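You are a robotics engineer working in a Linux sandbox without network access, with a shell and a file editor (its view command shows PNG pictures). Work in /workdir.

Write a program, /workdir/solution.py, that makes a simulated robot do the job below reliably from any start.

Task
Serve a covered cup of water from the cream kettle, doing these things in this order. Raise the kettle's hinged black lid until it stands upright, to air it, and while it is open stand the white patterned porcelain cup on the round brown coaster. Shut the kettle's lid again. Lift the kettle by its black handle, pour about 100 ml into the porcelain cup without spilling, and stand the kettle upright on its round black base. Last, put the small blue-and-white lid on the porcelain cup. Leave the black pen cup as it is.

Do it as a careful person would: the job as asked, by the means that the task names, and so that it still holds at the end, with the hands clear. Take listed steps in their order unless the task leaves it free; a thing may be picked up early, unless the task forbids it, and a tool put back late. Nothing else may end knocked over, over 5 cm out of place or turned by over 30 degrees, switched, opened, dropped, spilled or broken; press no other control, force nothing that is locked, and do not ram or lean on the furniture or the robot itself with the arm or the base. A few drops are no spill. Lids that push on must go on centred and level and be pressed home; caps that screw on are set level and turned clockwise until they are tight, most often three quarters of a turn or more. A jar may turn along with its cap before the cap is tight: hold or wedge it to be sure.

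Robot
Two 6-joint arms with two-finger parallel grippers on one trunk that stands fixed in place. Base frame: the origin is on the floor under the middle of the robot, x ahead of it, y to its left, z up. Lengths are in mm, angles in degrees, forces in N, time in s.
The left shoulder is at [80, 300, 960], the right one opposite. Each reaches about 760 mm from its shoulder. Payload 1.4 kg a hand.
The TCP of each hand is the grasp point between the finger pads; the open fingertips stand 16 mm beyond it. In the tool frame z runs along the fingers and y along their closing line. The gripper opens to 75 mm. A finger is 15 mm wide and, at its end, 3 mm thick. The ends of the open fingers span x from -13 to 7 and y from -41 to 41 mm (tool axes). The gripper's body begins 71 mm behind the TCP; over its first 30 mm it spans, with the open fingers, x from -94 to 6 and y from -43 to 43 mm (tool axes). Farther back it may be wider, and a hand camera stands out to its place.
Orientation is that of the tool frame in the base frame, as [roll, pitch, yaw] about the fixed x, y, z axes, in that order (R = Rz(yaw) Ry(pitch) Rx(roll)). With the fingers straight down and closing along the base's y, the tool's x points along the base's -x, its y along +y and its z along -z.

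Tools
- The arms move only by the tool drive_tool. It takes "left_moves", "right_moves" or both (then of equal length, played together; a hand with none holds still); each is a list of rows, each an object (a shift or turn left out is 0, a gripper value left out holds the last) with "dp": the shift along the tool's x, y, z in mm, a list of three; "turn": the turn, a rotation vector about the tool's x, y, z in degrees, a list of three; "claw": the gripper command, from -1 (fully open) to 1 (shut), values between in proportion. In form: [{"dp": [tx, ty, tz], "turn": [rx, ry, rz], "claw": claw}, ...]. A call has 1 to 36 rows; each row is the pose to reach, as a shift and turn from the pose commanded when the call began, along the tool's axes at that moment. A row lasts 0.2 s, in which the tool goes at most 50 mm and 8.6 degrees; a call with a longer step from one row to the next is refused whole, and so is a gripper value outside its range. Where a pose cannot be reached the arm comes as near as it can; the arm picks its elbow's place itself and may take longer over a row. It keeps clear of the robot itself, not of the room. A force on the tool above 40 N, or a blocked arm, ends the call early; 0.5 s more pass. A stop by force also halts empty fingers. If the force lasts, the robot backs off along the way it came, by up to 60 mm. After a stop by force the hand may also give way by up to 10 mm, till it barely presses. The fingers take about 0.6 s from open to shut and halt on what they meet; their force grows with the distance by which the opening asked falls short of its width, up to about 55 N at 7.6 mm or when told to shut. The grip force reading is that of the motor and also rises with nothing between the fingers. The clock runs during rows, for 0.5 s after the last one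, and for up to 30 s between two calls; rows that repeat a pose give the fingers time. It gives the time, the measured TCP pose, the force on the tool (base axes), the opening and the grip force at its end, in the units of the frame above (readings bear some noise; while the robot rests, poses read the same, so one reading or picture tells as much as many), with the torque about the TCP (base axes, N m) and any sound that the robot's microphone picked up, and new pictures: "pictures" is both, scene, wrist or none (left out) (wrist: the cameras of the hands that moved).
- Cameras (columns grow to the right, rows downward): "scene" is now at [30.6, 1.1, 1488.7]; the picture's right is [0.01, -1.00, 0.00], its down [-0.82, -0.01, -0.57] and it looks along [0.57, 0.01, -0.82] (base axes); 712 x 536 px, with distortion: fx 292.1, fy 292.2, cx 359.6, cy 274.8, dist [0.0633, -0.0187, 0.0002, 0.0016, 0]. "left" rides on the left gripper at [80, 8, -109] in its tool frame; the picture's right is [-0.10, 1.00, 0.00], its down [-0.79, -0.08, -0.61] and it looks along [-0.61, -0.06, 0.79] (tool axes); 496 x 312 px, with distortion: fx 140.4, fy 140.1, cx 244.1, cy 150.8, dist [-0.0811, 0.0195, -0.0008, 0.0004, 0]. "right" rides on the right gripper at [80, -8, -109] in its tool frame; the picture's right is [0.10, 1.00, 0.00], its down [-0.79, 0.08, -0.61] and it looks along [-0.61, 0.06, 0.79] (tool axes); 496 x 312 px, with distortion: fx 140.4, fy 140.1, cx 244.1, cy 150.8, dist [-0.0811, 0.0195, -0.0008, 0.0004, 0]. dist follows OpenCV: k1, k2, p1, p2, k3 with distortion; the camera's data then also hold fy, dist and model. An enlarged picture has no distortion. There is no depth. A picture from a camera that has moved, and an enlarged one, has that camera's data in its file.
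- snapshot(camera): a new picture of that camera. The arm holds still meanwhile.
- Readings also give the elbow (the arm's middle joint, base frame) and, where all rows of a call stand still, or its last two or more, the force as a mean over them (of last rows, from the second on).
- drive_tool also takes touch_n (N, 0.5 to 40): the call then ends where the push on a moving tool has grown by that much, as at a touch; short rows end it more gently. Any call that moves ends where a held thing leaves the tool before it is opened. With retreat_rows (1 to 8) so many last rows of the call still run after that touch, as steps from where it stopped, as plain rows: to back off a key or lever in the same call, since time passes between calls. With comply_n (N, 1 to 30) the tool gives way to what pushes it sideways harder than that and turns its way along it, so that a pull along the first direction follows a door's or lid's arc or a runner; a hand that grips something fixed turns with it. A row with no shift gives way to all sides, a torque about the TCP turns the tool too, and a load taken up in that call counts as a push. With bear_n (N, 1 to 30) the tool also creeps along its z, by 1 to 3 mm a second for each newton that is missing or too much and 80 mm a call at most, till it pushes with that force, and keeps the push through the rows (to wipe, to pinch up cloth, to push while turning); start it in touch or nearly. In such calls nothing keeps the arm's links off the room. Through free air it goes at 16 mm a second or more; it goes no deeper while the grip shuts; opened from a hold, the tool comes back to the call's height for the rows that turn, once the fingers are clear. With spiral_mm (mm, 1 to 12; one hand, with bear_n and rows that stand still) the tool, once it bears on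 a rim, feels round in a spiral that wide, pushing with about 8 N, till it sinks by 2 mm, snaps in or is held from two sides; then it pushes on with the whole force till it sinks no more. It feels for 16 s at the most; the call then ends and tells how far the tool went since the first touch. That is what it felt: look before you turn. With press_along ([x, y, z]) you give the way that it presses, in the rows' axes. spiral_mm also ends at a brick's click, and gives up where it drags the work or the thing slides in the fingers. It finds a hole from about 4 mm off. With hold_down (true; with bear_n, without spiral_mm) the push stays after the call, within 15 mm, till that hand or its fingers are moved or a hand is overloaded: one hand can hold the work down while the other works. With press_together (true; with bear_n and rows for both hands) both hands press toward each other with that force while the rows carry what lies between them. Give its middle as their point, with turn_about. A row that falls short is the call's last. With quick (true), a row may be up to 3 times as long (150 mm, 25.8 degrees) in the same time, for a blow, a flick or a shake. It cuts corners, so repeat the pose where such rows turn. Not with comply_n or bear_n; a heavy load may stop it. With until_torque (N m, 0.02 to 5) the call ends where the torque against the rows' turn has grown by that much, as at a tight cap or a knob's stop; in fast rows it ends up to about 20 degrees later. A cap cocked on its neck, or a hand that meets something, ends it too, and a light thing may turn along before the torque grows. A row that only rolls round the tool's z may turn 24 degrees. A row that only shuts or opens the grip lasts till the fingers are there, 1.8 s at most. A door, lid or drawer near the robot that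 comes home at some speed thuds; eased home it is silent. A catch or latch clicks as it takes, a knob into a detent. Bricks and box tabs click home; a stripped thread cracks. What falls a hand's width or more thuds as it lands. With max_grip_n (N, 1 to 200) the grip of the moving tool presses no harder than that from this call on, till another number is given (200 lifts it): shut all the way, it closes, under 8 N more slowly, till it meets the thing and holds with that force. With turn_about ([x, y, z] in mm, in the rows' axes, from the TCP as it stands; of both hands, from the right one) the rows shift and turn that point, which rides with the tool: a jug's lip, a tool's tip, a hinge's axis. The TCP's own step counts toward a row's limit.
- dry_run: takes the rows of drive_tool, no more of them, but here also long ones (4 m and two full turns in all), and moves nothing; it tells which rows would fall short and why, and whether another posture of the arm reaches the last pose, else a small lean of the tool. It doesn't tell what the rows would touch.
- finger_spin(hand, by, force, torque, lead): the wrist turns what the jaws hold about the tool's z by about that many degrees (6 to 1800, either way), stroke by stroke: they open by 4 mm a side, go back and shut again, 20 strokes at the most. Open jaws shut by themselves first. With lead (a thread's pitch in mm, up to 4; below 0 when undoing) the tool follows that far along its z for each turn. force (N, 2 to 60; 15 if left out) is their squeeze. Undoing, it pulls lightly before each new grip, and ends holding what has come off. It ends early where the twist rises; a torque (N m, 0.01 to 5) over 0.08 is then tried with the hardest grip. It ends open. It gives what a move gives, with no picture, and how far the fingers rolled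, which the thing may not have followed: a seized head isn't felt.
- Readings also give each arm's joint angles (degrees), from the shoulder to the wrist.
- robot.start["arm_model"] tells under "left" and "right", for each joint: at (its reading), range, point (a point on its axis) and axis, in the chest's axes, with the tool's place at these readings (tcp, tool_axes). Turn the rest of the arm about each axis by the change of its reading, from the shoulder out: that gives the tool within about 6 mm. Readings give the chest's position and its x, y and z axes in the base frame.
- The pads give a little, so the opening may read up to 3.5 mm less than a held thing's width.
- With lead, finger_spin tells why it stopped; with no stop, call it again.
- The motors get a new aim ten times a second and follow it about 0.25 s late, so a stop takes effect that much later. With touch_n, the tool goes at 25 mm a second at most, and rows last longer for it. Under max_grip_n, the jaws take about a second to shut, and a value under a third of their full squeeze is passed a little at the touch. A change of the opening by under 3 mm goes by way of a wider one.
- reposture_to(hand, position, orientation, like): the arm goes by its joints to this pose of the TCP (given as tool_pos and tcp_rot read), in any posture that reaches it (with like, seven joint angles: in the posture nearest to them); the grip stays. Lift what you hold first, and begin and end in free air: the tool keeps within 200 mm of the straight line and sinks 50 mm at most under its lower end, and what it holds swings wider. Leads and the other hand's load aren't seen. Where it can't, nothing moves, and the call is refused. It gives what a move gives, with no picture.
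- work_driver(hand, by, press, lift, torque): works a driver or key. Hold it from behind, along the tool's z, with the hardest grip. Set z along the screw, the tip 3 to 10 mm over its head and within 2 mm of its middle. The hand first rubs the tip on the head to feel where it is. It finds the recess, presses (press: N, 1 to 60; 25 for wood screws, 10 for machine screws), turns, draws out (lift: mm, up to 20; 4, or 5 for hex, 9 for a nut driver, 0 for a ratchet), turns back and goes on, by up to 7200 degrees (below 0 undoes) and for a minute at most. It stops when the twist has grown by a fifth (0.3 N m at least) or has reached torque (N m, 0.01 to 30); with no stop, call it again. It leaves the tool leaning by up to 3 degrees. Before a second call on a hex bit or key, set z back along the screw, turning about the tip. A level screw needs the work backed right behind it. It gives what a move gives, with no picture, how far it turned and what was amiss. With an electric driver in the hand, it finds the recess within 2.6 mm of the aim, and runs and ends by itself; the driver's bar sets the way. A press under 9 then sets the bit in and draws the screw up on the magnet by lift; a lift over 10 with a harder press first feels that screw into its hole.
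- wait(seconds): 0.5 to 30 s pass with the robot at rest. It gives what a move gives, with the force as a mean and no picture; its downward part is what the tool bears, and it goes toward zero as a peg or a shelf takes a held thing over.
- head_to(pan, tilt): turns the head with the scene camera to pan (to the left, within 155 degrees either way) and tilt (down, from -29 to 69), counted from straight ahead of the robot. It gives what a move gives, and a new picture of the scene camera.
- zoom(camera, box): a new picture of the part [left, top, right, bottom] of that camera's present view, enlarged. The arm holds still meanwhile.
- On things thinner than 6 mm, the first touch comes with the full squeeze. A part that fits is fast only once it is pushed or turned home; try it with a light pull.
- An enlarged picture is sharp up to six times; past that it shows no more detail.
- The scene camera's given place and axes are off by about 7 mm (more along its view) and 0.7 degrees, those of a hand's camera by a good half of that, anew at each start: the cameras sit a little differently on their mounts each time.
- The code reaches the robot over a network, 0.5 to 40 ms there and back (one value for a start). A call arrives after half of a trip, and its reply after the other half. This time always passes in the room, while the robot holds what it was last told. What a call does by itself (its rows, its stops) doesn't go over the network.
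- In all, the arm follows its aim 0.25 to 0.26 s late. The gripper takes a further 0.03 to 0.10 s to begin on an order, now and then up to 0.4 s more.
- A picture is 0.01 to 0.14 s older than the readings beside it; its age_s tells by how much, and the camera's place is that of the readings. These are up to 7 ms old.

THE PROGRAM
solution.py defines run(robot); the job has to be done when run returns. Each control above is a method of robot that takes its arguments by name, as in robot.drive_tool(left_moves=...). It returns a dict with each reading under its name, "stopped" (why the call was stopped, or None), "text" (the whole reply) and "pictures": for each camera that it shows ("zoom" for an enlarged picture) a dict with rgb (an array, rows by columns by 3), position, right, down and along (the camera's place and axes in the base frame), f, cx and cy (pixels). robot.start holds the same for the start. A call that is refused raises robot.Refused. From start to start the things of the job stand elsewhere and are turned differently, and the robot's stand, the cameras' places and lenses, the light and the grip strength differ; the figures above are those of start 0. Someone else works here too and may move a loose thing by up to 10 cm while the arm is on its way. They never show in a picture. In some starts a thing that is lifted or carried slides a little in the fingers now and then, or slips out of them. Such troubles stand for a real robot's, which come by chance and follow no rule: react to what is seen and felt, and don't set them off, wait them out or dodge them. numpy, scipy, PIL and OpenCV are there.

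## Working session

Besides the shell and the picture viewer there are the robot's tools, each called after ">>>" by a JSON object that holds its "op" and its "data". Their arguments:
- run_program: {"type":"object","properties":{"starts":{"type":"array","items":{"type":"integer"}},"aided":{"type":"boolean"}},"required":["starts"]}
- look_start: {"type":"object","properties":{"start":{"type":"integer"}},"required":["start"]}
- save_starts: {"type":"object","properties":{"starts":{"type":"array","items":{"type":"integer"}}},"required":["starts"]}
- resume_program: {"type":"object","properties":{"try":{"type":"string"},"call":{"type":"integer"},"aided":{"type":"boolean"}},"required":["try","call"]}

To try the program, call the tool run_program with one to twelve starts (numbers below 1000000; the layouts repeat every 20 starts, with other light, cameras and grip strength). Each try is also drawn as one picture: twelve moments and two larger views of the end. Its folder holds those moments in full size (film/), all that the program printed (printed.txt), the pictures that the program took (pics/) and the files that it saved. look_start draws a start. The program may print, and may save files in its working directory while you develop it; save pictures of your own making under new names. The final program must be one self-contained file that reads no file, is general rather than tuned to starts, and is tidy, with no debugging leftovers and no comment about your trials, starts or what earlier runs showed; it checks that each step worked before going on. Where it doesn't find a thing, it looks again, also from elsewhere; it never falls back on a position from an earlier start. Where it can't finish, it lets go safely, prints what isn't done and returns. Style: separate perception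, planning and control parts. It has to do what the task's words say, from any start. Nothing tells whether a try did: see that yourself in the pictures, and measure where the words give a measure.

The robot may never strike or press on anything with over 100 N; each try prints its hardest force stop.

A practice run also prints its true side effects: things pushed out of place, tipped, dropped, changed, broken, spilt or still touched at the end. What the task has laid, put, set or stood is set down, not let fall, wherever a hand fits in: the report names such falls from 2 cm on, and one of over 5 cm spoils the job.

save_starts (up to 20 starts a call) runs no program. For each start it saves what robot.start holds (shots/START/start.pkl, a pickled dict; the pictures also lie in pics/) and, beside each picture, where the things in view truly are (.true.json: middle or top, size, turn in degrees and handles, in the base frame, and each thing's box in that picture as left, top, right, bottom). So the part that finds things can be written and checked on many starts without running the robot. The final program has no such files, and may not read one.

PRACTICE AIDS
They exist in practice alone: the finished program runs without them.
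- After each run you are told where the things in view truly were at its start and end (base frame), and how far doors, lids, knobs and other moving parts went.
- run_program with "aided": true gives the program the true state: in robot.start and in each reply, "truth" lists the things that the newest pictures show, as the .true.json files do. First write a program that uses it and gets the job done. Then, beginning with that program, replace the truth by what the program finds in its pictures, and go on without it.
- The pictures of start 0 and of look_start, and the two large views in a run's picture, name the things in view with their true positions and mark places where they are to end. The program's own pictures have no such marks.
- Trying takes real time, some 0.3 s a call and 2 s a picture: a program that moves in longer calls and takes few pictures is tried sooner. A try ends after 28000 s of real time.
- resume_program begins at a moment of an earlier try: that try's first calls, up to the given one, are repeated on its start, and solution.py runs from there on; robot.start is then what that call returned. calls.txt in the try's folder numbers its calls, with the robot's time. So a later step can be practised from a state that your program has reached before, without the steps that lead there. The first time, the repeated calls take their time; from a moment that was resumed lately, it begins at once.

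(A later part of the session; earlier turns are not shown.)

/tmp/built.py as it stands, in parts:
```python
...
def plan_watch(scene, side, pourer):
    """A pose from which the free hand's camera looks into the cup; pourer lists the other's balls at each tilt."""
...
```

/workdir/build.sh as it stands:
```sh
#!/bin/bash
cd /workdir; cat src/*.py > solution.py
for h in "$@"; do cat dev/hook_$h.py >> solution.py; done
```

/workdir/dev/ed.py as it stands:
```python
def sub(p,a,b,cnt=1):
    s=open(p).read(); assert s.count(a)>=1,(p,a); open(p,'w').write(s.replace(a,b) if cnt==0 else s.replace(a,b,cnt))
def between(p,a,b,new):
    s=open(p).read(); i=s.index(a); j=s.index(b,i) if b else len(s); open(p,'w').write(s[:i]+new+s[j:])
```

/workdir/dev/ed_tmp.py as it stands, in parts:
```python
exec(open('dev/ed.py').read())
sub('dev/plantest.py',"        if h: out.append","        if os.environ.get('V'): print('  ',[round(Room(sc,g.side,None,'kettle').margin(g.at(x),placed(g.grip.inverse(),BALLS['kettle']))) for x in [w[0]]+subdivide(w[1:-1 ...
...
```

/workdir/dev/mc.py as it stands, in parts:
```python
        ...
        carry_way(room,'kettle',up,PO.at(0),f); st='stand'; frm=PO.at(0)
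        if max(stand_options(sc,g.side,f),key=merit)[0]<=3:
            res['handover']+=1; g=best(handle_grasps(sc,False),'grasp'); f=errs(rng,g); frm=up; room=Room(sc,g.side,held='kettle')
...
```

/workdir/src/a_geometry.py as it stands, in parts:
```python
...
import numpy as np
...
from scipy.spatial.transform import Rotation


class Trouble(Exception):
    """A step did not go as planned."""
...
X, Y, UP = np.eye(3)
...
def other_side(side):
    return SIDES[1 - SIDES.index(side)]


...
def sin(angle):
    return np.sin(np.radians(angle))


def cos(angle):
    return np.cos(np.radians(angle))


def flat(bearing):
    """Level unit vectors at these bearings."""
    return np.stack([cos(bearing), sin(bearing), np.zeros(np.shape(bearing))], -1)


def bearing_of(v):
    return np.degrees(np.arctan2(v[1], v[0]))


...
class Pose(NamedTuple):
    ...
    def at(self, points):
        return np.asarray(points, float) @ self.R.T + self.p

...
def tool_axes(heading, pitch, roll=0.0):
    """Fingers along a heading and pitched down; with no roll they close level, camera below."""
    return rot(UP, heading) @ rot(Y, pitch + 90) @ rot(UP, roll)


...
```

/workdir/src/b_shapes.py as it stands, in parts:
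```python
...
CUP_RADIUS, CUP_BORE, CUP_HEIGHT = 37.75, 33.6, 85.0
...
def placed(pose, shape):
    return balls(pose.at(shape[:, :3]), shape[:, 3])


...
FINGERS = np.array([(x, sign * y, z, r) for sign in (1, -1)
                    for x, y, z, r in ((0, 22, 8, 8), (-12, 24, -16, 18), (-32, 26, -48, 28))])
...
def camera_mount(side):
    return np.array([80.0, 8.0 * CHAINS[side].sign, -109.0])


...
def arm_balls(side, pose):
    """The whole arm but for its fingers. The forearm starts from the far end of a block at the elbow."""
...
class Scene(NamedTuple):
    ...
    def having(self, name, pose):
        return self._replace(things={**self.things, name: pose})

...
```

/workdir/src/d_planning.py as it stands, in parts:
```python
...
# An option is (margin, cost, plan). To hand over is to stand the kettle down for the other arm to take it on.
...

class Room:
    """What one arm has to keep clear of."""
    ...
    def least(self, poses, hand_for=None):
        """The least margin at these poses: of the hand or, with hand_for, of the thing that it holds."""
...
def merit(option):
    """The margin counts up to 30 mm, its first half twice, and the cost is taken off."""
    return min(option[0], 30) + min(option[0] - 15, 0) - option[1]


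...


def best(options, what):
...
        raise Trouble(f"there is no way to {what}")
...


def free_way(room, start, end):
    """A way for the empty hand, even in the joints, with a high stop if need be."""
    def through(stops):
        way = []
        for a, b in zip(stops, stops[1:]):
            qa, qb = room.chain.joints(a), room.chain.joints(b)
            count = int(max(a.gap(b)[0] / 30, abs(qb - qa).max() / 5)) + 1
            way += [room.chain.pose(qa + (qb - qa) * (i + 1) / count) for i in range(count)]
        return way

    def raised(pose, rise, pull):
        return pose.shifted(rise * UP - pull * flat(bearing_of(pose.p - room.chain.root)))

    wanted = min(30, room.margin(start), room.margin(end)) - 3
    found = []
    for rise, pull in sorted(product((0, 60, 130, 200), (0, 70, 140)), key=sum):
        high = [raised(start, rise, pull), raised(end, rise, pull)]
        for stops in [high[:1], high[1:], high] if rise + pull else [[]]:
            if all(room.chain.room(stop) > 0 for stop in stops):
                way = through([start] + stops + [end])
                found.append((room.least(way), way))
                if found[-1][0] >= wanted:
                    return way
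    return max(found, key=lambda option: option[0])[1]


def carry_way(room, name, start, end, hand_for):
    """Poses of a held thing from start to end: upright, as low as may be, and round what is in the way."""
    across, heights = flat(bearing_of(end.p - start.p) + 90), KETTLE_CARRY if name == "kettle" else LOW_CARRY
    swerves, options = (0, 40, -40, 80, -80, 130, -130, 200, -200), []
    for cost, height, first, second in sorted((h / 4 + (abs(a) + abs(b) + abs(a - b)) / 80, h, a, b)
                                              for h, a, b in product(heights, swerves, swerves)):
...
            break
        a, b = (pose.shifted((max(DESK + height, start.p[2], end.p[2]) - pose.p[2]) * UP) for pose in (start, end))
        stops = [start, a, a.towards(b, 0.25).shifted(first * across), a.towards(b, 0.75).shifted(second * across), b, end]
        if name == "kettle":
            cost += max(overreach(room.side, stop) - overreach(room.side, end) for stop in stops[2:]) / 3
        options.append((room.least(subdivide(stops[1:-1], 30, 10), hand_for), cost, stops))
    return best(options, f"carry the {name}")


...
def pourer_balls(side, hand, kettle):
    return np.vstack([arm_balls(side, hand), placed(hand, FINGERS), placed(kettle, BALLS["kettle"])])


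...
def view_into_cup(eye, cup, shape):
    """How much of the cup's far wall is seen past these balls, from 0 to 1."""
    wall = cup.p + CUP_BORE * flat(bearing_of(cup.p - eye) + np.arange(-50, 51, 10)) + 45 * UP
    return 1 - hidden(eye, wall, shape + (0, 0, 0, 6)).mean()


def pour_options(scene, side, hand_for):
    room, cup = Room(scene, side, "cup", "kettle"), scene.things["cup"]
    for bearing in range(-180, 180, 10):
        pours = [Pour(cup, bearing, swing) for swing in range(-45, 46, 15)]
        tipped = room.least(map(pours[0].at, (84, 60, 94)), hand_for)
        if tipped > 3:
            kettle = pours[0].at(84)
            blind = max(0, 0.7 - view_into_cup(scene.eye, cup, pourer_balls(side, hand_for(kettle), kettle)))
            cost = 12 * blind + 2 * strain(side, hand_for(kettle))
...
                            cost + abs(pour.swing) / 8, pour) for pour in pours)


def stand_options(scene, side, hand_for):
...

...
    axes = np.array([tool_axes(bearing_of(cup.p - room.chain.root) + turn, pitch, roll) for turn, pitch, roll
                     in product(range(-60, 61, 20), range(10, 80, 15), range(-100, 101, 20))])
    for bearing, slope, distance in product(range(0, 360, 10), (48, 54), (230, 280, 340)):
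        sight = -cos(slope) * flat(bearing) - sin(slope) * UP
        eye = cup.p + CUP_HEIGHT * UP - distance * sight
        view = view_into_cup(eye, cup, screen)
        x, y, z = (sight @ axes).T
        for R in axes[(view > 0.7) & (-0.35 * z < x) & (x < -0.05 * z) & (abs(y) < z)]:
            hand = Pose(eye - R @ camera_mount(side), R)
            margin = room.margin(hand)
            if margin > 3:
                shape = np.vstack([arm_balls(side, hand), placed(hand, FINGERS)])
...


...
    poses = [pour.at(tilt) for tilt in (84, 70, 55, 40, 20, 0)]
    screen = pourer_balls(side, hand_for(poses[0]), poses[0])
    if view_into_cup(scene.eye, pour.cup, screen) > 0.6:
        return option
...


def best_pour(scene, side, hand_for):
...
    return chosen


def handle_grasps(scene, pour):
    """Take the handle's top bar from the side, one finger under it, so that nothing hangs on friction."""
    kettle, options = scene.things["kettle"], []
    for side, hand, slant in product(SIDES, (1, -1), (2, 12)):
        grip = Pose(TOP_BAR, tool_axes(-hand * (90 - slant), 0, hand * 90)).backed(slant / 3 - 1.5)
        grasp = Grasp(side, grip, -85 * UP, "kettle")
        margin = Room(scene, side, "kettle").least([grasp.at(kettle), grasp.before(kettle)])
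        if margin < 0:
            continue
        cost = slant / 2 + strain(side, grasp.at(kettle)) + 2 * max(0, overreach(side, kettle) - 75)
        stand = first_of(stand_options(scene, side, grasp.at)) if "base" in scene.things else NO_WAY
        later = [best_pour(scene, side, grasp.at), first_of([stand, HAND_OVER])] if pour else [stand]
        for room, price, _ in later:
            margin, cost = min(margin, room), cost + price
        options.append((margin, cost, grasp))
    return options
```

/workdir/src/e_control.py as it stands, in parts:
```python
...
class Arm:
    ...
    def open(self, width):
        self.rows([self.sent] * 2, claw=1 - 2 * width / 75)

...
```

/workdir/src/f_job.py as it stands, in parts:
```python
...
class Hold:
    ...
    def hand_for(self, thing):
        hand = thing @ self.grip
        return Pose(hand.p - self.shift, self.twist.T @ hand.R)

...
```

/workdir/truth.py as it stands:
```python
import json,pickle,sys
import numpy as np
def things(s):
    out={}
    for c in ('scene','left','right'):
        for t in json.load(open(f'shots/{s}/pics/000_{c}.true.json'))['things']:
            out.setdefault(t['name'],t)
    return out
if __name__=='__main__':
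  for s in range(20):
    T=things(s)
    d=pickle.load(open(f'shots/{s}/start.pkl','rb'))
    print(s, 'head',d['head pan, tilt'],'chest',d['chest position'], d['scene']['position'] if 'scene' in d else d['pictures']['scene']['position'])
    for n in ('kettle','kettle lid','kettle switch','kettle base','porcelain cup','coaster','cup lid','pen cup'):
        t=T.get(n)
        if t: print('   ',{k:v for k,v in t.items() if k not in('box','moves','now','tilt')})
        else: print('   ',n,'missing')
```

```bash
cd /workdir && python - <<'E'
exec(open('dev/ed.py').read())
p='src/d_planning.py'
between(p,'def plan_watch(','def handle_grasps','''def lookout_options(scene, side, screen, taken):
    """Poses from which the free hand's camera looks into the cup, past the balls in screen and clear of those taken."""
    room, cup = Room(scene, side), scene.things["cup"]
    axes = np.array([tool_axes(bearing_of(cup.p - room.chain.root) + turn, pitch, roll) for turn, pitch, roll
                     in product(range(-60, 61, 20), range(10, 80, 15), range(-100, 101, 20))])
    for bearing, slope, distance in product(range(0, 360, 10), (48, 54), (230, 280, 340)):
        sight = -cos(slope) * flat(bearing) - sin(slope) * UP
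        eye = cup.p + CUP_HEIGHT * UP - distance * sight
        view = view_into_cup(eye, cup, screen)
        x, y, z = (sight @ axes).T
        for R in axes[(view > 0.7) & (-0.35 * z < x) & (x < -0.05 * z) & (abs(y) < z)]:
            hand = Pose(eye - R @ camera_mount(side), R)
            margin = room.margin(hand)
            if margin > 3:
                shape = np.vstack([arm_balls(side, hand), placed(hand, FINGERS)])
                gap = (cdist(shape[:, :3], taken[:, :3]) - shape[:, 3:] - taken[:, 3]).min()
                yield min(margin, gap - 20), distance / 30 + 8 * abs(sight @ R[:, 1]) + 20 * (1 - view), hand


def watched(scene, side, hand_for, option):
    """This option to pour, with the free hand to watch the cup where the kettle screens it from the head."""
    margin, cost, pour = option
    poses = [pour.at(tilt) for tilt in (84, 70, 55, 40, 20, 0)]
    screen = pourer_balls(side, hand_for(poses[0]), poses[0])
    if view_into_cup(scene.eye, pour.cup, screen) > 0.6:
        return option
    taken = np.vstack([shape(side, hand_for(pose), pose) for pose in poses for shape in (pourer_balls, commanded_balls)])
    room, price, lookout = first_of(lookout_options(scene.having("kettle", poses[-1]), other_side(side), screen, taken))
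    return min(margin, room), cost + price, pour._replace(lookout=lookout)


def best_pour(scene, side, hand_for):
    chosen = NO_WAY
    for option in sorted(pour_options(scene, side, hand_for), key=merit, reverse=True):
        if merit(option) > merit(chosen):
            chosen = first_of([chosen, watched(scene, side, hand_for, option)])
    return chosen


''')
between(p,'def best(options, what):','def free_way','''def first_of(options):
    """The option with the most merit among those that leave some room."""
    return max((option for option in options if option[0] > 3), key=merit, default=NO_WAY)


def best(options, what):
    option = first_of(options)
    if option is NO_WAY:
        raise Trouble(f"there is no way to {what}")
    return option[2]


''')
sub(p,'NO_WAY, HAND_OVER = (-1, 0, None), (30, 25, None)','NO_WAY, HAND_OVER = (-100, 0, None), (30, 25, None)')
sub(p,'''        if any(option[0] > 3 and merit(option) > 30 - cost for option in options):''','''        if merit(first_of(options)) > 30 - cost:''')
sub(p,'''max(stand_options(scene, side, grasp.at), key=merit) if''','''first_of(stand_options(scene, side, grasp.at)) if''')
sub(p,'max(stand, HAND_OVER, key=merit)','first_of([stand, HAND_OVER])')
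sub(p,'''            yield max(((min(tipped, room.least(map(pour.at, (0, 15, 30, 45)), hand_for)),
                        cost + abs(pour.swing) / 8, pour) for pour in pours), key=merit)
''','''            yield first_of((min(tipped, room.least(map(pour.at, (0, 15, 30, 45)), hand_for)),
                            cost + abs(pour.swing) / 8, pour) for pour in pours)
''')
sub(p,'''            cost = 25 * blind + 2''','''            cost = 12 * blind + 2''')
sub('src/a_geometry.py','from scipy.spatial.transform import Rotation\n','from scipy.spatial.distance import cdist\nfrom scipy.spatial.transform import Rotation\n')
E
./build.sh log; cd /tmp; (python /workdir/dev/plantest.py 3 4 6 2 0 18 > p1.txt &  python /workdir/dev/plantest.py 7 8 12 17 15 > p2.txt; wait); cat p1.txt p2.txt | sed 's/knob.*| handle /handle /; s/| lid .* z/| z/'
```

```text
3 handle l h2 p-0 R52 | over 0>0 | pm17 sw30 | b30 v0.0 | z52 o0 m17 | watch [ 52.9 -81.6 321.6] | stand b40 over 94 | z75 | z115 5s
4 handle l h2 p-0 R56 | over 0>0 | pm26 sw15 | b10 v0.0 | z75 o0 m18 | watch [ 11.8 -92.4 321.6] | stand b40 over 86 | z125 | z115 4s
6 handle l h2 p-0 R56 | over 0>0 | pm29 sw30 | b10 v0.0 | z125 o0 m31 | watch [ 44.7 -89.7 321.6] | stand b40 over 99 | z125 | z115 4s
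2 handle r h12 p-0 R56 | over 78>0 | pm17 sw15 | b70 v1.0 | z125 o0 m32 | stand b70 over 94 | z125 | z115 2s
0 handle r h2 p-0 R56 | over 78>23 | pm32 sw0 | b130 v1.0 | z125 o23 m33 | stand b70 over 94 | z52 | z115 2s
18 handle r h2 p-0 R56 | over 78>23 | pm24 sw15 | b100 v1.0 | z125 o23 m32 | stand b70 over 94 | z75 | z115 2s
7 handle l h12 p-0 R56 | over 0>0 | pm19 sw45 | b10 v0.0 | z52 o0 m20 | watch [ 22.3 -90.7 321.6] | stand b40 over 99 | z75 | z115 5s
8 handle l h12 p-0 R38 | over 0>0 | pm17 sw45 | b20 v0.0 | z125 o0 m20 | watch [ 54.7 -81.3 321.6] | stand b50 over 102 | z52 | z115 6s
12 handle l h-1 p-0 R40 | over 0>0 | pm29 sw0 | b-150 v1.0 | z52 o0 m35 | HANDOVER r h-1 p-0 R53 | stand b-80 over 0 | z46 | z115 2s
17 handle l h2 p-0 R56 | over 0>0 | pm25 sw15 | b20 v0.0 | z125 o0 m31 | watch [  2.1 -94.9 321.6] | stand b50 over 67 | z125 | z115 5s
15 handle r h2 p-0 R41 | over 0>0 | pm15 sw0 | b140 v1.0 | z52 o0 m15 | stand b60 over 103 | z52 | z115 2s
```

```bash
cd /workdir && sed -i "s/if max(stand_options(sc,g.side,f),key=merit)\[0\]<=3/if first_of(stand_options(sc,g.side,f)) is NO_WAY/" dev/mc.py; cd /tmp; (timeout 570 python /workdir/dev/mc.py cup 6 0 1 2 3 4 5 6 7 8 9 11 12 14 15 17 18 > p1.txt &  timeout 570 python /workdir/dev/mc.py cup_lid 6 0 1 2 3 4 5 6 7 8 9 11 12 14 15 17 18 > p2.txt; wait); cat p1.txt p2.txt
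```

```text
cup 0 {'ok': 5, 'cup:grasp': 1} 4:[ 66 -25]
cup 1 {'ok': 6}
cup 2 {'ok': 6}
cup 3 {'ok': 6}
cup 4 {'ok': 6}
cup 5 {'ok': 6}
cup 6 {'ok': 6}
cup 7 {'cup:grasp': 1, 'ok': 5} 0:[ 49 -26]
cup 8 {'ok': 6}
cup 9 {'ok': 5, 'cup:grasp': 1} 2:[ 52 -26]
cup 11 {'ok': 6}
cup 12 {'handover': 6, 'ok': 6}
cup 14 {'ok': 4, 'cup:grasp': 2} 1:[ 56 -68] 3:[ 36 -44]
cup 15 {'ok': 6}
cup 17 {'ok': 6}
cup 18 {'cup:grasp': 2, 'ok': 4} 0:[56  9] 3:[62 -6]
cup lid 0 {'ok': 6}
cup lid 1 {'ok': 6}
cup lid 2 {'ok': 6}
cup lid 3 {'ok': 6}
cup lid 4 {'ok': 6}
cup lid 5 {'ok': 6}
cup lid 6 {'ok': 6}
cup lid 7 {'ok': 6}
cup lid 8 {'ok': 6}
cup lid 9 {'ok': 6}
cup lid 11 {'ok': 6}
cup lid 12 {'handover': 6, 'ok': 6}
cup lid 14 {'ok': 6}
cup lid 15 {'ok': 6}
cup lid 17 {'ok': 6}
cup lid 18 {'ok': 6}
```

```bash
cd /tmp; (timeout 570 python /workdir/dev/mc.py kettle 6 0 1 3 4 5 6 8 12 15 17 > p1.txt &  timeout 570 python /workdir/dev/mc.py coaster 6 0 1 2 3 4 5 6 7 8 9 12 15 17 > p2.txt; wait); cat p1.txt p2.txt
```

```text
kettle 0 {'ok': 5, 'knob:knob': 1} 3:[47 28]
kettle 1 {'ok': 6}
kettle 3 {'ok': 6}
kettle 4 {'ok': 6}
kettle 5 {'ok': 6}
kettle 6 {'ok': 6}
kettle 8 {'ok': 5, 'kettle:grasp': 1} 1:[-63 -24]
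kettle 12 {'handover': 2, 'ok': 6}
kettle 15 {'ok': 6}
kettle 17 {'ok': 5, 'cup:carry the cup': 1} 1:[-93 -26]
coaster 0 {'ok': 6}
coaster 1 {'ok': 6}
coaster 2 {'ok': 5, 'kettle:pour': 1} 4:[ 69 -40]
coaster 3 {'ok': 6}
coaster 4 {'ok': 6}
coaster 5 {'ok': 6}
coaster 6 {'ok': 6}
coaster 7 {'ok': 6}
coaster 8 {'ok': 6}
coaster 9 {'ok': 6}
coaster 12 {'handover': 5, 'ok': 6}
coaster 15 {'ok': 6}
coaster 17 {'ok': 6}
```

>>> {"op": "run_program", "data": {"starts": [24,25,38,39,52,47,48,35,21,34], "aided": true}}

```text
start 24: the program ran to its end; ended at 326 s after 387 calls; force stops 0; side effects: none; picture: runs/040_start24/film.png
truly, at the start (base frame, mm): kettle lid middle [661.0, 167.0, 979.0], turned to -0.0 degrees (shut 0.0, open 82.0); porcelain cup middle [634.0, -179.0, 823.0], turned -77.0 degrees; coaster middle [550.0, -30.0, 784.0], turned -90.0 degrees; kettle middle [660.0, 139.0, 878.0], turned -90.0 degrees; kettle base top [750.0, -10.0, 797.0], turned 90.0 degrees; cup lid middle [500.0, -150.0, 796.0], turned 4.0 degrees; pen cup middle [565.0, -335.0, 836.0], turned -90.0 degrees; notebook middle [565.0, -385.0, 783.0], turned -90.0 degrees; kettle switch middle [563.0, 115.0, 802.0], turned to -0.0 degrees (shut 0.0, open 14.0); brass windmill middle [685.0, -450.0, 921.0], turned -125.0 degrees; windmill rotor middle [672.0, -441.0, 1011.0], turned to 0.0 degrees (shut 0.0, open 360.0); envelope middle [501.0, 609.0, 790.0], turned -110.0 degrees; envelope middle [500.0, 611.0, 794.0], turned -105.0 degrees; receipt pad middle [498.0, 613.0, 798.0], turned -98.0 degrees; paper stack middle [634.0, 615.0, 784.0], turned -93.0 degrees; tissue roll middle [655.0, 662.0, 839.0], turned -90.0 degrees
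truly, at the end (base frame, mm): kettle lid middle [747.0, -12.0, 995.0], turned to -0.0 degrees (shut 0.0, open 82.0); porcelain cup middle [546.0, -14.0, 830.0], turned -66.0 degrees; coaster middle [550.0, -30.0, 784.0], turned -90.0 degrees; kettle middle [751.0, -40.0, 894.0], turned -80.0 degrees; cup lid middle [546.0, -13.0, 889.0], turned 16.0 degrees; pen cup middle [565.0, -335.0, 836.0], turned -90.0 degrees; notebook middle [565.0, -385.0, 783.0], turned -90.0 degrees; receipt pad middle [498.0, 613.0, 798.0], turned -98.0 degrees; envelope middle [500.0, 611.0, 794.0], turned -105.0 degrees; envelope middle [501.0, 609.0, 790.0], turned -110.0 degrees; windmill rotor middle [672.0, -441.0, 1011.0], turned to 0.0 degrees (shut 0.0, open 360.0)
truly, parts that move: kettle lid turns from 0 (shut) to 82 (open) degrees: -0 at the start, -0 to 82 on the way, -0 at the end; kettle switch turns from 0 (shut) to 14 (open) degrees: -0 at the start, -0 to -0 on the way, 0 at the end; windmill rotor turns from 0 (shut) to 360 (open) degrees: 0 at the start, 0 to 0 on the way, 0 at the end; right top desk drawer slides from 0 (shut) to 360 (open) mm: 0 at the start, 0 to 0 on the way, 0 at the end; remote cooler key slides from 0 (shut) to 3 (open) mm: -0 at the start, -0 to -0 on the way, -0 at the end; remote warmer key slides from 0 (shut) to 3 (open) mm: -0 at the start, -0 to -0 on the way, -0 at the end; remote power key slides from 0 (shut) to 3 (open) mm: -0 at the start, -0 to -0 on the way, -0 at the end
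Done: the covered cup holds about 102 ml.

start 25: the program ran to its end; ended at 339 s after 396 calls; force stops 0; side effects: none; picture: runs/040_start25/film.png
truly, at the start (base frame, mm): kettle lid middle [661.0, 117.0, 979.0], turned to -0.0 degrees (shut 0.0, open 82.0); porcelain cup middle [698.0, -235.0, 823.0], turned 35.0 degrees; coaster middle [550.0, -80.0, 784.0], turned -90.0 degrees; kettle middle [660.0, 89.0, 878.0], turned -90.0 degrees; kettle base top [750.0, -60.0, 797.0], turned 90.0 degrees; cup lid middle [518.0, -214.0, 796.0], turned 8.0 degrees; pen cup middle [565.0, -385.0, 836.0], turned -90.0 degrees; notebook middle [565.0, -435.0, 783.0], turned -90.0 degrees; receipt pad middle [498.0, 563.0, 798.0], turned -98.0 degrees; envelope middle [500.0, 561.0, 794.0], turned -105.0 degrees; envelope middle [501.0, 559.0, 790.0], turned -110.0 degrees; kettle switch middle [563.0, 65.0, 802.0], turned to -0.0 degrees (shut 0.0, open 14.0); brass windmill middle [685.0, -500.0, 921.0], turned -125.0 degrees; windmill rotor middle [672.0, -491.0, 1011.0], turned to 0.0 degrees (shut 0.0, open 360.0); paper stack middle [634.0, 565.0, 784.0], turned -93.0 degrees; tissue roll middle [655.0, 612.0, 839.0], turned -90.0 degrees
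truly, at the end (base frame, mm): kettle lid middle [749.0, -64.0, 995.0], turned to -0.0 degrees (shut 0.0, open 82.0); porcelain cup middle [554.0, -79.0, 830.0], turned 53.0 degrees; coaster middle [550.0, -80.0, 784.0], turned -90.0 degrees; kettle middle [754.0, -92.0, 894.0], turned -80.0 degrees; cup lid middle [554.0, -78.0, 889.0], turned 21.0 degrees; pen cup middle [565.0, -385.0, 836.0], turned -90.0 degrees; receipt pad middle [498.0, 563.0, 798.0], turned -98.0 degrees; envelope middle [500.0, 561.0, 794.0], turned -105.0 degrees; envelope middle [501.0, 559.0, 790.0], turned -110.0 degrees; notebook middle [565.0, -435.0, 783.0], turned -90.0 degrees; windmill rotor middle [672.0, -491.0, 1011.0], turned to 0.0 degrees (shut 0.0, open 360.0)
truly, parts that move: kettle lid turns from 0 (shut) to 82 (open) degrees: -0 at the start, -0 to 82 on the way, -0 at the end; kettle switch turns from 0 (shut) to 14 (open) degrees: -0 at the start, -0 to -0 on the way, 0 at the end; windmill rotor turns from 0 (shut) to 360 (open) degrees: 0 at the start, 0 to 0 on the way, 0 at the end; remote cooler key slides from 0 (shut) to 3 (open) mm: -0 at the start, -0 to -0 on the way, -0 at the end; remote warmer key slides from 0 (shut) to 3 (open) mm: -0 at the start, -0 to -0 on the way, -0 at the end; remote power key slides from 0 (shut) to 3 (open) mm: -0 at the start, -0 to -0 on the way, -0 at the end; right top desk drawer slides from 0 (shut) to 360 (open) mm: 0 at the start, 0 to 0 on the way, 0 at the end
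Done: the covered cup holds about 106 ml.

start 38: the program ran to its end; ended at 367 s after 413 calls; force stops 0; side effects: none; picture: runs/040_start38/film.png
truly, at the start (base frame, mm): kettle lid middle [711.0, 67.0, 979.0], turned to -0.0 degrees (shut 0.0, open 82.0); porcelain cup middle [747.0, -291.0, 823.0], turned 48.0 degrees; coaster middle [531.0, -105.0, 784.0], turned -27.0 degrees; kettle middle [710.0, 39.0, 878.0], turned -90.0 degrees; kettle base top [800.0, -110.0, 797.0], turned 90.0 degrees; cup lid middle [581.0, -281.0, 796.0], turned -8.0 degrees; pen cup middle [615.0, -435.0, 836.0], turned -90.0 degrees; receipt pad middle [548.0, 513.0, 798.0], turned -98.0 degrees; envelope middle [550.0, 511.0, 794.0], turned -105.0 degrees; envelope middle [551.0, 509.0, 790.0], turned -110.0 degrees; notebook middle [615.0, -485.0, 783.0], turned -90.0 degrees; kettle switch middle [613.0, 15.0, 802.0], turned to -0.0 degrees (shut 0.0, open 14.0); paper stack middle [684.0, 515.0, 784.0], turned -93.0 degrees; tissue roll middle [705.0, 562.0, 839.0], turned -90.0 degrees; brass windmill middle [735.0, -550.0, 921.0], turned -125.0 degrees; windmill rotor middle [722.0, -541.0, 1011.0], turned to 0.0 degrees (shut 0.0, open 360.0)
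truly, at the end (base frame, mm): kettle lid middle [796.0, -114.0, 995.0], turned to -0.0 degrees (shut 0.0, open 82.0); porcelain cup middle [534.0, -103.0, 830.0], turned 84.0 degrees; coaster middle [531.0, -105.0, 784.0], turned -27.0 degrees; kettle middle [791.0, -141.0, 894.0], turned -99.0 degrees; cup lid middle [534.0, -102.0, 889.0], turned 11.0 degrees; receipt pad middle [548.0, 513.0, 798.0], turned -98.0 degrees; envelope middle [550.0, 511.0, 794.0], turned -105.0 degrees; envelope middle [551.0, 509.0, 790.0], turned -110.0 degrees; pen cup middle [615.0, -435.0, 836.0], turned -90.0 degrees
truly, parts that move: kettle lid turns from 0 (shut) to 82 (open) degrees: -0 at the start, -0 to 82 on the way, -0 at the end; kettle switch turns from 0 (shut) to 14 (open) degrees: -0 at the start, -0 to -0 on the way, 0 at the end; windmill rotor turns from 0 (shut) to 360 (open) degrees: 0 at the start, 0 to 0 on the way, 0 at the end; remote cooler key slides from 0 (shut) to 3 (open) mm: -0 at the start, -0 to -0 on the way, -0 at the end; right top desk drawer slides from 0 (shut) to 360 (open) mm: 0 at the start, 0 to 0 on the way, 0 at the end
While trying to put the lid on the cup: the cup lid is not in the fingers, which are 0 mm apart.
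Done: the covered cup holds about 95 ml.

start 39: the program ran to its end; ended at 349 s after 402 calls; force stops 0; side effects: none; picture: runs/040_start39/film.png
truly, at the start (base frame, mm): kettle lid middle [661.0, 117.0, 979.0], turned to -0.0 degrees (shut 0.0, open 82.0); porcelain cup middle [714.0, -247.0, 823.0], turned 152.0 degrees; coaster middle [550.0, -80.0, 784.0], turned -90.0 degrees; kettle middle [660.0, 89.0, 878.0], turned -90.0 degrees; kettle base top [750.0, -60.0, 797.0], turned 90.0 degrees; cup lid middle [482.0, -242.0, 796.0], turned -27.0 degrees; pen cup middle [565.0, -385.0, 836.0], turned -90.0 degrees; notebook middle [565.0, -435.0, 783.0], turned -90.0 degrees; receipt pad middle [498.0, 563.0, 798.0], turned -98.0 degrees; envelope middle [500.0, 561.0, 794.0], turned -105.0 degrees; envelope middle [501.0, 559.0, 790.0], turned -110.0 degrees; kettle switch middle [563.0, 65.0, 802.0], turned to -0.0 degrees (shut 0.0, open 14.0); brass windmill middle [685.0, -500.0, 921.0], turned -125.0 degrees; windmill rotor middle [672.0, -491.0, 1011.0], turned to 0.0 degrees (shut 0.0, open 360.0); paper stack middle [634.0, 565.0, 784.0], turned -93.0 degrees; tissue roll middle [655.0, 612.0, 839.0], turned -90.0 degrees
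truly, at the end (base frame, mm): kettle lid middle [751.0, -62.0, 995.0], turned to -0.0 degrees (shut 0.0, open 82.0); porcelain cup middle [562.0, -77.0, 830.0], turned 158.0 degrees; coaster middle [550.0, -80.0, 784.0], turned -90.0 degrees; kettle middle [750.0, -90.0, 894.0], turned -90.0 degrees; cup lid middle [563.0, -76.0, 889.0], turned -11.0 degrees; pen cup middle [565.0, -385.0, 836.0], turned -90.0 degrees; receipt pad middle [498.0, 563.0, 798.0], turned -98.0 degrees; envelope middle [500.0, 561.0, 794.0], turned -105.0 degrees; envelope middle [501.0, 559.0, 790.0], turned -110.0 degrees; notebook middle [565.0, -435.0, 783.0], turned -90.0 degrees; windmill rotor middle [672.0, -491.0, 1011.0], turned to 0.0 degrees (shut 0.0, open 360.0)
truly, parts that move: kettle lid turns from 0 (shut) to 82 (open) degrees: -0 at the start, -0 to 82 on the way, -0 at the end; kettle switch turns from 0 (shut) to 14 (open) degrees: -0 at the start, -0 to -0 on the way, 0 at the end; windmill rotor turns from 0 (shut) to 360 (open) degrees: 0 at the start, 0 to 0 on the way, 0 at the end; remote cooler key slides from 0 (shut) to 3 (open) mm: -0 at the start, -0 to -0 on the way, -0 at the end; right top desk drawer slides from 0 (shut) to 360 (open) mm: 0 at the start, 0 to 0 on the way, 0 at the end
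Done: the covered cup holds about 103 ml.

start 52: the program ran to its end; ended at 409 s after 508 calls; force stops 0; side effects: none; picture: runs/040_start52/film.png
truly, at the start (base frame, mm): kettle lid middle [535.0, -89.0, 979.0], turned to -0.0 degrees (shut 0.0, open 82.0); porcelain cup middle [503.0, -275.0, 823.0], turned -73.0 degrees; coaster middle [351.0, -244.0, 784.0], turned 88.0 degrees; kettle middle [535.0, -61.0, 878.0], turned 91.0 degrees; kettle base top [724.0, -219.0, 797.0], turned -88.0 degrees; cup lid middle [340.0, -372.0, 796.0], turned 104.0 degrees; receipt pad middle [348.0, 413.0, 798.0], turned -98.0 degrees; envelope middle [350.0, 411.0, 794.0], turned -105.0 degrees; envelope middle [351.0, 409.0, 790.0], turned -110.0 degrees; paper stack middle [484.0, 415.0, 784.0], turned -93.0 degrees; tissue roll middle [505.0, 462.0, 839.0], turned -90.0 degrees; pen cup middle [415.0, -535.0, 836.0], turned -90.0 degrees; balm bottle middle [665.0, 350.0, 832.0], turned -90.0 degrees; desk thermometer middle [685.0, 309.0, 908.0], turned -89.0 degrees; notebook middle [415.0, -585.0, 783.0], turned -90.0 degrees; bull figurine middle [717.0, 234.0, 862.0], turned -80.0 degrees
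truly, at the end (base frame, mm): kettle lid middle [718.0, -214.0, 995.0], turned to -0.0 degrees (shut 0.0, open 82.0); porcelain cup middle [352.0, -243.0, 830.0], turned -53.0 degrees; coaster middle [351.0, -244.0, 784.0], turned 88.0 degrees; kettle middle [719.0, -186.0, 894.0], turned 90.0 degrees; cup lid middle [352.0, -243.0, 889.0], turned 129.0 degrees; receipt pad middle [348.0, 413.0, 798.0], turned -98.0 degrees; envelope middle [350.0, 411.0, 794.0], turned -105.0 degrees; envelope middle [351.0, 409.0, 790.0], turned -110.0 degrees; pen cup middle [415.0, -535.0, 836.0], turned -90.0 degrees; top plastic drawer middle [426.0, 653.0, 973.0], slid to 0.0 (shut 0.0, open 220.0); tissue roll middle [505.0, 462.0, 839.0], turned -90.0 degrees; paper stack middle [484.0, 415.0, 784.0], turned -93.0 degrees; drawer tower middle [435.0, 653.0, 915.0], turned -90.0 degrees; gold foil board middle [450.0, 668.0, 1051.0], turned -87.0 degrees; middle plastic drawer middle [426.0, 653.0, 890.0], slid to 0.0 (shut 0.0, open 220.0); notebook middle [415.0, -585.0, 783.0], turned -90.0 degrees
truly, parts that move: kettle lid turns from 0 (shut) to 82 (open) degrees: -0 at the start, -0 to 82 on the way, -0 at the end; top plastic drawer slides from 0 (shut) to 220 (open) mm: 0 at the start, 0 to 0 on the way, 0 at the end; middle plastic drawer slides from 0 (shut) to 220 (open) mm: 0 at the start, 0 to 0 on the way, 0 at the end; kettle switch turns from 0 (shut) to 14 (open) degrees: -0 at the start, -0 to -0 on the way, 0 at the end; windmill rotor turns from 0 (shut) to 360 (open) degrees: 0 at the start, 0 to 0 on the way, 0 at the end
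While trying to pour the water: there is no way to reach the base with this arm.
Done: the covered cup holds about 105 ml.

start 47: the program ran to its end; ended at 409 s after 465 calls; force stops 0; side effects: none; picture: runs/040_start47/film.png
truly, at the start (base frame, mm): kettle lid middle [711.0, 267.0, 979.0], turned to -0.0 degrees (shut 0.0, open 82.0); porcelain cup middle [729.0, -81.0, 823.0], turned 67.0 degrees; coaster middle [529.0, 158.0, 784.0], turned -3.0 degrees; kettle middle [710.0, 239.0, 878.0], turned -90.0 degrees; kettle base top [800.0, 90.0, 797.0], turned 90.0 degrees; cup lid middle [553.0, -68.0, 796.0], turned -113.0 degrees; pen cup middle [615.0, -235.0, 836.0], turned -90.0 degrees; notebook middle [615.0, -285.0, 783.0], turned -90.0 degrees; kettle switch middle [613.0, 215.0, 802.0], turned to -0.0 degrees (shut 0.0, open 14.0); brass windmill middle [735.0, -350.0, 921.0], turned -125.0 degrees; windmill rotor middle [722.0, -341.0, 1011.0], turned to 0.0 degrees (shut 0.0, open 360.0); right shallow desk drawer middle [735.0, -245.0, 661.0], slid to 0.0 (shut 0.0, open 360.0)
truly, at the end (base frame, mm): kettle lid middle [793.0, 88.0, 995.0], turned to -0.0 degrees (shut 0.0, open 82.0); porcelain cup middle [530.0, 162.0, 830.0], turned 82.0 degrees; coaster middle [529.0, 158.0, 784.0], turned -3.0 degrees; kettle middle [771.0, 70.0, 894.0], turned -139.0 degrees; cup lid middle [533.0, 161.0, 889.0], turned -92.0 degrees
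truly, parts that move: kettle lid turns from 0 (shut) to 82 (open) degrees: -0 at the start, -0 to 82 on the way, -0 at the end; kettle switch turns from 0 (shut) to 14 (open) degrees: -0 at the start, -0 to -0 on the way, 0 at the end; windmill rotor turns from 0 (shut) to 360 (open) degrees: 0 at the start, 0 to 0 on the way, 0 at the end; right shallow desk drawer slides from 0 (shut) to 360 (open) mm: 0 at the start, 0 to 0 on the way, 0 at the end; remote cooler key slides from 0 (shut) to 3 (open) mm: -0 at the start, -0 to -0 on the way, -0 at the end; right top desk drawer slides from 0 (shut) to 360 (open) mm: 0 at the start, 0 to 0 on the way, 0 at the end
Done: the covered cup holds about 98 ml.

start 48: the program ran to its end; ended at 412 s after 464 calls; force stops 0; side effects: none; picture: runs/040_start48/film.png
truly, at the start (base frame, mm): kettle lid middle [611.0, 367.0, 979.0], turned to -0.0 degrees (shut 0.0, open 82.0); porcelain cup middle [600.0, 15.0, 823.0], turned -70.0 degrees; coaster middle [500.0, 170.0, 784.0], turned -90.0 degrees; kettle middle [610.0, 339.0, 878.0], turned -90.0 degrees; kettle base top [826.0, 207.0, 797.0], turned -53.0 degrees; cup lid middle [486.0, 16.0, 796.0], turned -120.0 degrees; notebook middle [515.0, -185.0, 783.0], turned -90.0 degrees; pen cup middle [515.0, -135.0, 836.0], turned -90.0 degrees; brass windmill middle [635.0, -250.0, 921.0], turned -125.0 degrees; windmill rotor middle [622.0, -241.0, 1011.0], turned to 0.0 degrees (shut 0.0, open 360.0); receipt pad middle [448.0, 813.0, 798.0], turned -98.0 degrees; envelope middle [450.0, 811.0, 794.0], turned -105.0 degrees; envelope middle [451.0, 809.0, 790.0], turned -110.0 degrees; guardian lion middle [735.0, -354.0, 907.0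], turned 2.0 degrees; right shallow desk drawer middle [635.0, -145.0, 661.0], slid to 0.0 (shut 0.0, open 360.0); sample album middle [775.0, -300.0, 807.0], turned -93.0 degrees
truly, at the end (base frame, mm): kettle lid middle [819.0, 203.0, 995.0], turned to -0.0 degrees (shut 0.0, open 82.0); porcelain cup middle [504.0, 169.0, 830.0], turned -61.0 degrees; coaster middle [500.0, 170.0, 784.0], turned -90.0 degrees; kettle middle [800.0, 182.0, 894.0], turned -131.0 degrees; cup lid middle [505.0, 170.0, 889.0], turned -103.0 degrees; windmill rotor middle [622.0, -241.0, 1011.0], turned to 0.0 degrees (shut 0.0, open 360.0); notebook middle [515.0, -185.0, 783.0], turned -90.0 degrees; pen cup middle [515.0, -135.0, 836.0], turned -90.0 degrees
truly, parts that move: kettle lid turns from 0 (shut) to 82 (open) degrees: -0 at the start, -0 to 82 on the way, -0 at the end; windmill rotor turns from 0 (shut) to 360 (open) degrees: 0 at the start, 0 to 0 on the way, 0 at the end; right shallow desk drawer slides from 0 (shut) to 360 (open) mm: 0 at the start, 0 to 0 on the way, 0 at the end; kettle switch turns from 0 (shut) to 14 (open) degrees: -0 at the start, -0 to -0 on the way, 0 at the end; right top desk drawer slides from 0 (shut) to 360 (open) mm: 0 at the start, 0 to 0 on the way, 0 at the end; wide desk drawer slides from 0 (shut) to 320 (open) mm: 0 at the start, 0 to 0 on the way, 0 at the end; remote cooler key slides from 0 (shut) to 3 (open) mm: -0 at the start, -0 to -0 on the way, -0 at the end; remote warmer key slides from 0 (shut) to 3 (open) mm: -0 at the start, -0 to -0 on the way, -0 at the end
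Done: the covered cup holds about 94 ml.

start 35: the program ran to its end; ended at 350 s after 431 calls; force stops 0; side effects: none; picture: runs/040_start35/film.png
truly, at the start (base frame, mm): kettle lid middle [611.0, -33.0, 979.0], turned to -0.0 degrees (shut 0.0, open 82.0); porcelain cup middle [611.0, -368.0, 823.0], turned 142.0 degrees; coaster middle [443.0, -247.0, 784.0], turned -176.0 degrees; kettle middle [610.0, -61.0, 878.0], turned -90.0 degrees; kettle base top [828.0, -212.0, 797.0], turned -81.0 degrees; cup lid middle [438.0, -387.0, 796.0], turned -16.0 degrees; receipt pad middle [448.0, 413.0, 798.0], turned -98.0 degrees; envelope middle [450.0, 411.0, 794.0], turned -105.0 degrees; envelope middle [451.0, 409.0, 790.0], turned -110.0 degrees; paper stack middle [584.0, 415.0, 784.0], turned -93.0 degrees; kettle switch middle [513.0, -85.0, 802.0], turned to -0.0 degrees (shut 0.0, open 14.0); pen cup middle [515.0, -535.0, 836.0], turned -90.0 degrees; tissue roll middle [605.0, 462.0, 839.0], turned -90.0 degrees; notebook middle [515.0, -585.0, 783.0], turned -90.0 degrees; middle plastic drawer middle [526.0, 653.0, 890.0], slid to 0.0 (shut 0.0, open 220.0); balm bottle middle [765.0, 350.0, 832.0], turned -90.0 degrees
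truly, at the end (base frame, mm): kettle lid middle [826.0, -214.0, 995.0], turned to -0.0 degrees (shut 0.0, open 82.0); porcelain cup middle [449.0, -246.0, 830.0], turned 158.0 degrees; coaster middle [443.0, -247.0, 784.0], turned -176.0 degrees; kettle middle [812.0, -238.0, 894.0], turned -119.0 degrees; cup lid middle [449.0, -246.0, 889.0], turned 5.0 degrees; receipt pad middle [448.0, 413.0, 798.0], turned -98.0 degrees; envelope middle [450.0, 411.0, 794.0], turned -105.0 degrees; envelope middle [451.0, 409.0, 790.0], turned -110.0 degrees; ribbon box middle [427.0, 690.0, 972.0], turned -88.0 degrees; pen cup middle [515.0, -535.0, 836.0], turned -90.0 degrees; top plastic drawer middle [526.0, 653.0, 973.0], slid to 0.0 (shut 0.0, open 220.0); ballpoint pen middle [482.0, 681.0, 879.0], turned -92.0 degrees; middle plastic drawer middle [526.0, 653.0, 890.0], slid to 0.0 (shut 0.0, open 220.0); drawer tower middle [535.0, 653.0, 915.0], turned -90.0 degrees; gold foil board middle [550.0, 668.0, 1051.0], turned -87.0 degrees; notebook middle [515.0, -585.0, 783.0], turned -90.0 degrees
truly, parts that move: kettle lid turns from 0 (shut) to 82 (open) degrees: -0 at the start, -0 to 82 on the way, -0 at the end; kettle switch turns from 0 (shut) to 14 (open) degrees: -0 at the start, -0 to -0 on the way, 0 at the end; middle plastic drawer slides from 0 (shut) to 220 (open) mm: 0 at the start, 0 to 0 on the way, 0 at the end; top plastic drawer slides from 0 (shut) to 220 (open) mm: 0 at the start, 0 to 0 on the way, 0 at the end; windmill rotor turns from 0 (shut) to 360 (open) degrees: 0 at the start, 0 to 0 on the way, 0 at the end; remote cooler key slides from 0 (shut) to 3 (open) mm: -0 at the start, -0 to -0 on the way, -0 at the end; remote warmer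 key slides from 0 (shut) to 3 (open) mm: -0 at the start, -0 to -0 on the way, -0 at the end; remote power key slides from 0 (shut) to 3 (open) mm: -0 at the start, -0 to -0 on the way, -0 at the end
Done: the covered cup holds about 97 ml.

start 21: the program ran to its end; ended at 337 s after 401 calls; force stops 0; side effects: none; picture: runs/040_start21/film.png
truly, at the start (base frame, mm): kettle lid middle [661.0, 67.0, 979.0], turned to -0.0 degrees (shut 0.0, open 82.0); porcelain cup middle [731.0, -277.0, 823.0], turned -78.0 degrees; coaster middle [556.0, -150.0, 784.0], turned -180.0 degrees; kettle middle [660.0, 39.0, 878.0], turned -90.0 degrees; kettle base top [750.0, -110.0, 797.0], turned 90.0 degrees; cup lid middle [473.0, -291.0, 796.0], turned -108.0 degrees; pen cup middle [565.0, -435.0, 836.0], turned -90.0 degrees; receipt pad middle [498.0, 513.0, 798.0], turned -98.0 degrees; envelope middle [500.0, 511.0, 794.0], turned -105.0 degrees; envelope middle [501.0, 509.0, 790.0], turned -110.0 degrees; notebook middle [565.0, -485.0, 783.0], turned -90.0 degrees; paper stack middle [634.0, 515.0, 784.0], turned -93.0 degrees; kettle switch middle [563.0, 15.0, 802.0], turned to -0.0 degrees (shut 0.0, open 14.0); tissue roll middle [655.0, 562.0, 839.0], turned -90.0 degrees; brass windmill middle [685.0, -550.0, 921.0], turned -125.0 degrees; windmill rotor middle [672.0, -541.0, 1011.0], turned to 0.0 degrees (shut 0.0, open 360.0)
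truly, at the end (base frame, mm): kettle lid middle [748.0, -111.0, 995.0], turned to -0.0 degrees (shut 0.0, open 82.0); porcelain cup middle [559.0, -150.0, 830.0], turned -72.0 degrees; coaster middle [556.0, -150.0, 784.0], turned -180.0 degrees; kettle middle [748.0, -139.0, 894.0], turned -89.0 degrees; cup lid middle [561.0, -151.0, 889.0], turned -90.0 degrees; receipt pad middle [498.0, 513.0, 798.0], turned -98.0 degrees; envelope middle [500.0, 511.0, 794.0], turned -105.0 degrees; envelope middle [501.0, 509.0, 790.0], turned -110.0 degrees; pen cup middle [565.0, -435.0, 836.0], turned -90.0 degrees; notebook middle [565.0, -485.0, 783.0], turned -90.0 degrees
truly, parts that move: kettle lid turns from 0 (shut) to 82 (open) degrees: -0 at the start, -0 to 82 on the way, -0 at the end; kettle switch turns from 0 (shut) to 14 (open) degrees: -0 at the start, -0 to -0 on the way, 0 at the end; windmill rotor turns from 0 (shut) to 360 (open) degrees: 0 at the start, 0 to 0 on the way, 0 at the end; remote cooler key slides from 0 (shut) to 3 (open) mm: -0 at the start, -0 to -0 on the way, -0 at the end; right top desk drawer slides from 0 (shut) to 360 (open) mm: 0 at the start, 0 to 0 on the way, 0 at the end
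While trying to put the lid on the cup: the cup lid has been moved.
Done: the covered cup holds about 103 ml.

start 34: the program ran to its end; ended at 443 s after 510 calls; force stops 0; side effects: none; picture: runs/040_start34/film.png
truly, at the start (base frame, mm): kettle lid middle [711.0, 67.0, 979.0], turned to -0.0 degrees (shut 0.0, open 82.0); porcelain cup middle [765.0, -258.0, 823.0], turned 174.0 degrees; coaster middle [528.0, -121.0, 784.0], turned -142.0 degrees; kettle middle [710.0, 39.0, 878.0], turned -90.0 degrees; kettle base top [800.0, -110.0, 797.0], turned 90.0 degrees; cup lid middle [575.0, -276.0, 796.0], turned 7.0 degrees; pen cup middle [615.0, -435.0, 836.0], turned -90.0 degrees; receipt pad middle [548.0, 513.0, 798.0], turned -98.0 degrees; envelope middle [550.0, 511.0, 794.0], turned -105.0 degrees; envelope middle [551.0, 509.0, 790.0], turned -110.0 degrees; notebook middle [615.0, -485.0, 783.0], turned -90.0 degrees; kettle switch middle [613.0, 15.0, 802.0], turned to -0.0 degrees (shut 0.0, open 14.0); paper stack middle [684.0, 515.0, 784.0], turned -93.0 degrees; tissue roll middle [705.0, 562.0, 839.0], turned -90.0 degrees; brass windmill middle [735.0, -550.0, 921.0], turned -125.0 degrees; windmill rotor middle [722.0, -541.0, 1011.0], turned to 0.0 degrees (shut 0.0, open 360.0)
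truly, at the end (base frame, mm): kettle lid middle [797.0, -114.0, 995.0], turned to -0.0 degrees (shut 0.0, open 82.0); porcelain cup middle [532.0, -118.0, 830.0], turned -147.0 degrees; coaster middle [528.0, -121.0, 784.0], turned -142.0 degrees; kettle middle [786.0, -139.0, 894.0], turned -111.0 degrees; cup lid middle [599.0, -268.0, 796.0], turned 7.0 degrees; receipt pad middle [548.0, 513.0, 798.0], turned -98.0 degrees; envelope middle [550.0, 511.0, 794.0], turned -105.0 degrees; envelope middle [551.0, 509.0, 790.0], turned -110.0 degrees; pen cup middle [615.0, -435.0, 836.0], turned -90.0 degrees
truly, parts that move: kettle lid turns from 0 (shut) to 82 (open) degrees: -0 at the start, -0 to 82 on the way, -0 at the end; kettle switch turns from 0 (shut) to 14 (open) degrees: -0 at the start, -0 to -0 on the way, 0 at the end; windmill rotor turns from 0 (shut) to 360 (open) degrees: 0 at the start, 0 to 0 on the way, 0 at the end; right shallow desk drawer slides from 0 (shut) to 360 (open) mm: 0 at the start, 0 to 0 on the way, 0 at the end; right top desk drawer slides from 0 (shut) to 360 (open) mm: 0 at the start, 0 to 0 on the way, 0 at the end
While trying to put the lid on the cup: the cup lid is not in the fingers, which are 1 mm apart.
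While trying to put the lid on the cup: the cup lid is not in the fingers, which are 0 mm apart.
While trying to put the lid on the cup: the cup lid is not in the fingers, which are 1 mm apart.
While trying to put the lid on the cup: the cup lid is not in the fingers, which are 0 mm apart.
While trying to put the lid on the cup: the cup lid is not in the fingers, which are 0 mm apart.
While trying to put the lid on the cup: the cup lid is not in the fingers, which are 0 mm apart.
Stopped, because 6 tries to put the lid on the cup failed. Not done: put the lid on the cup.
```

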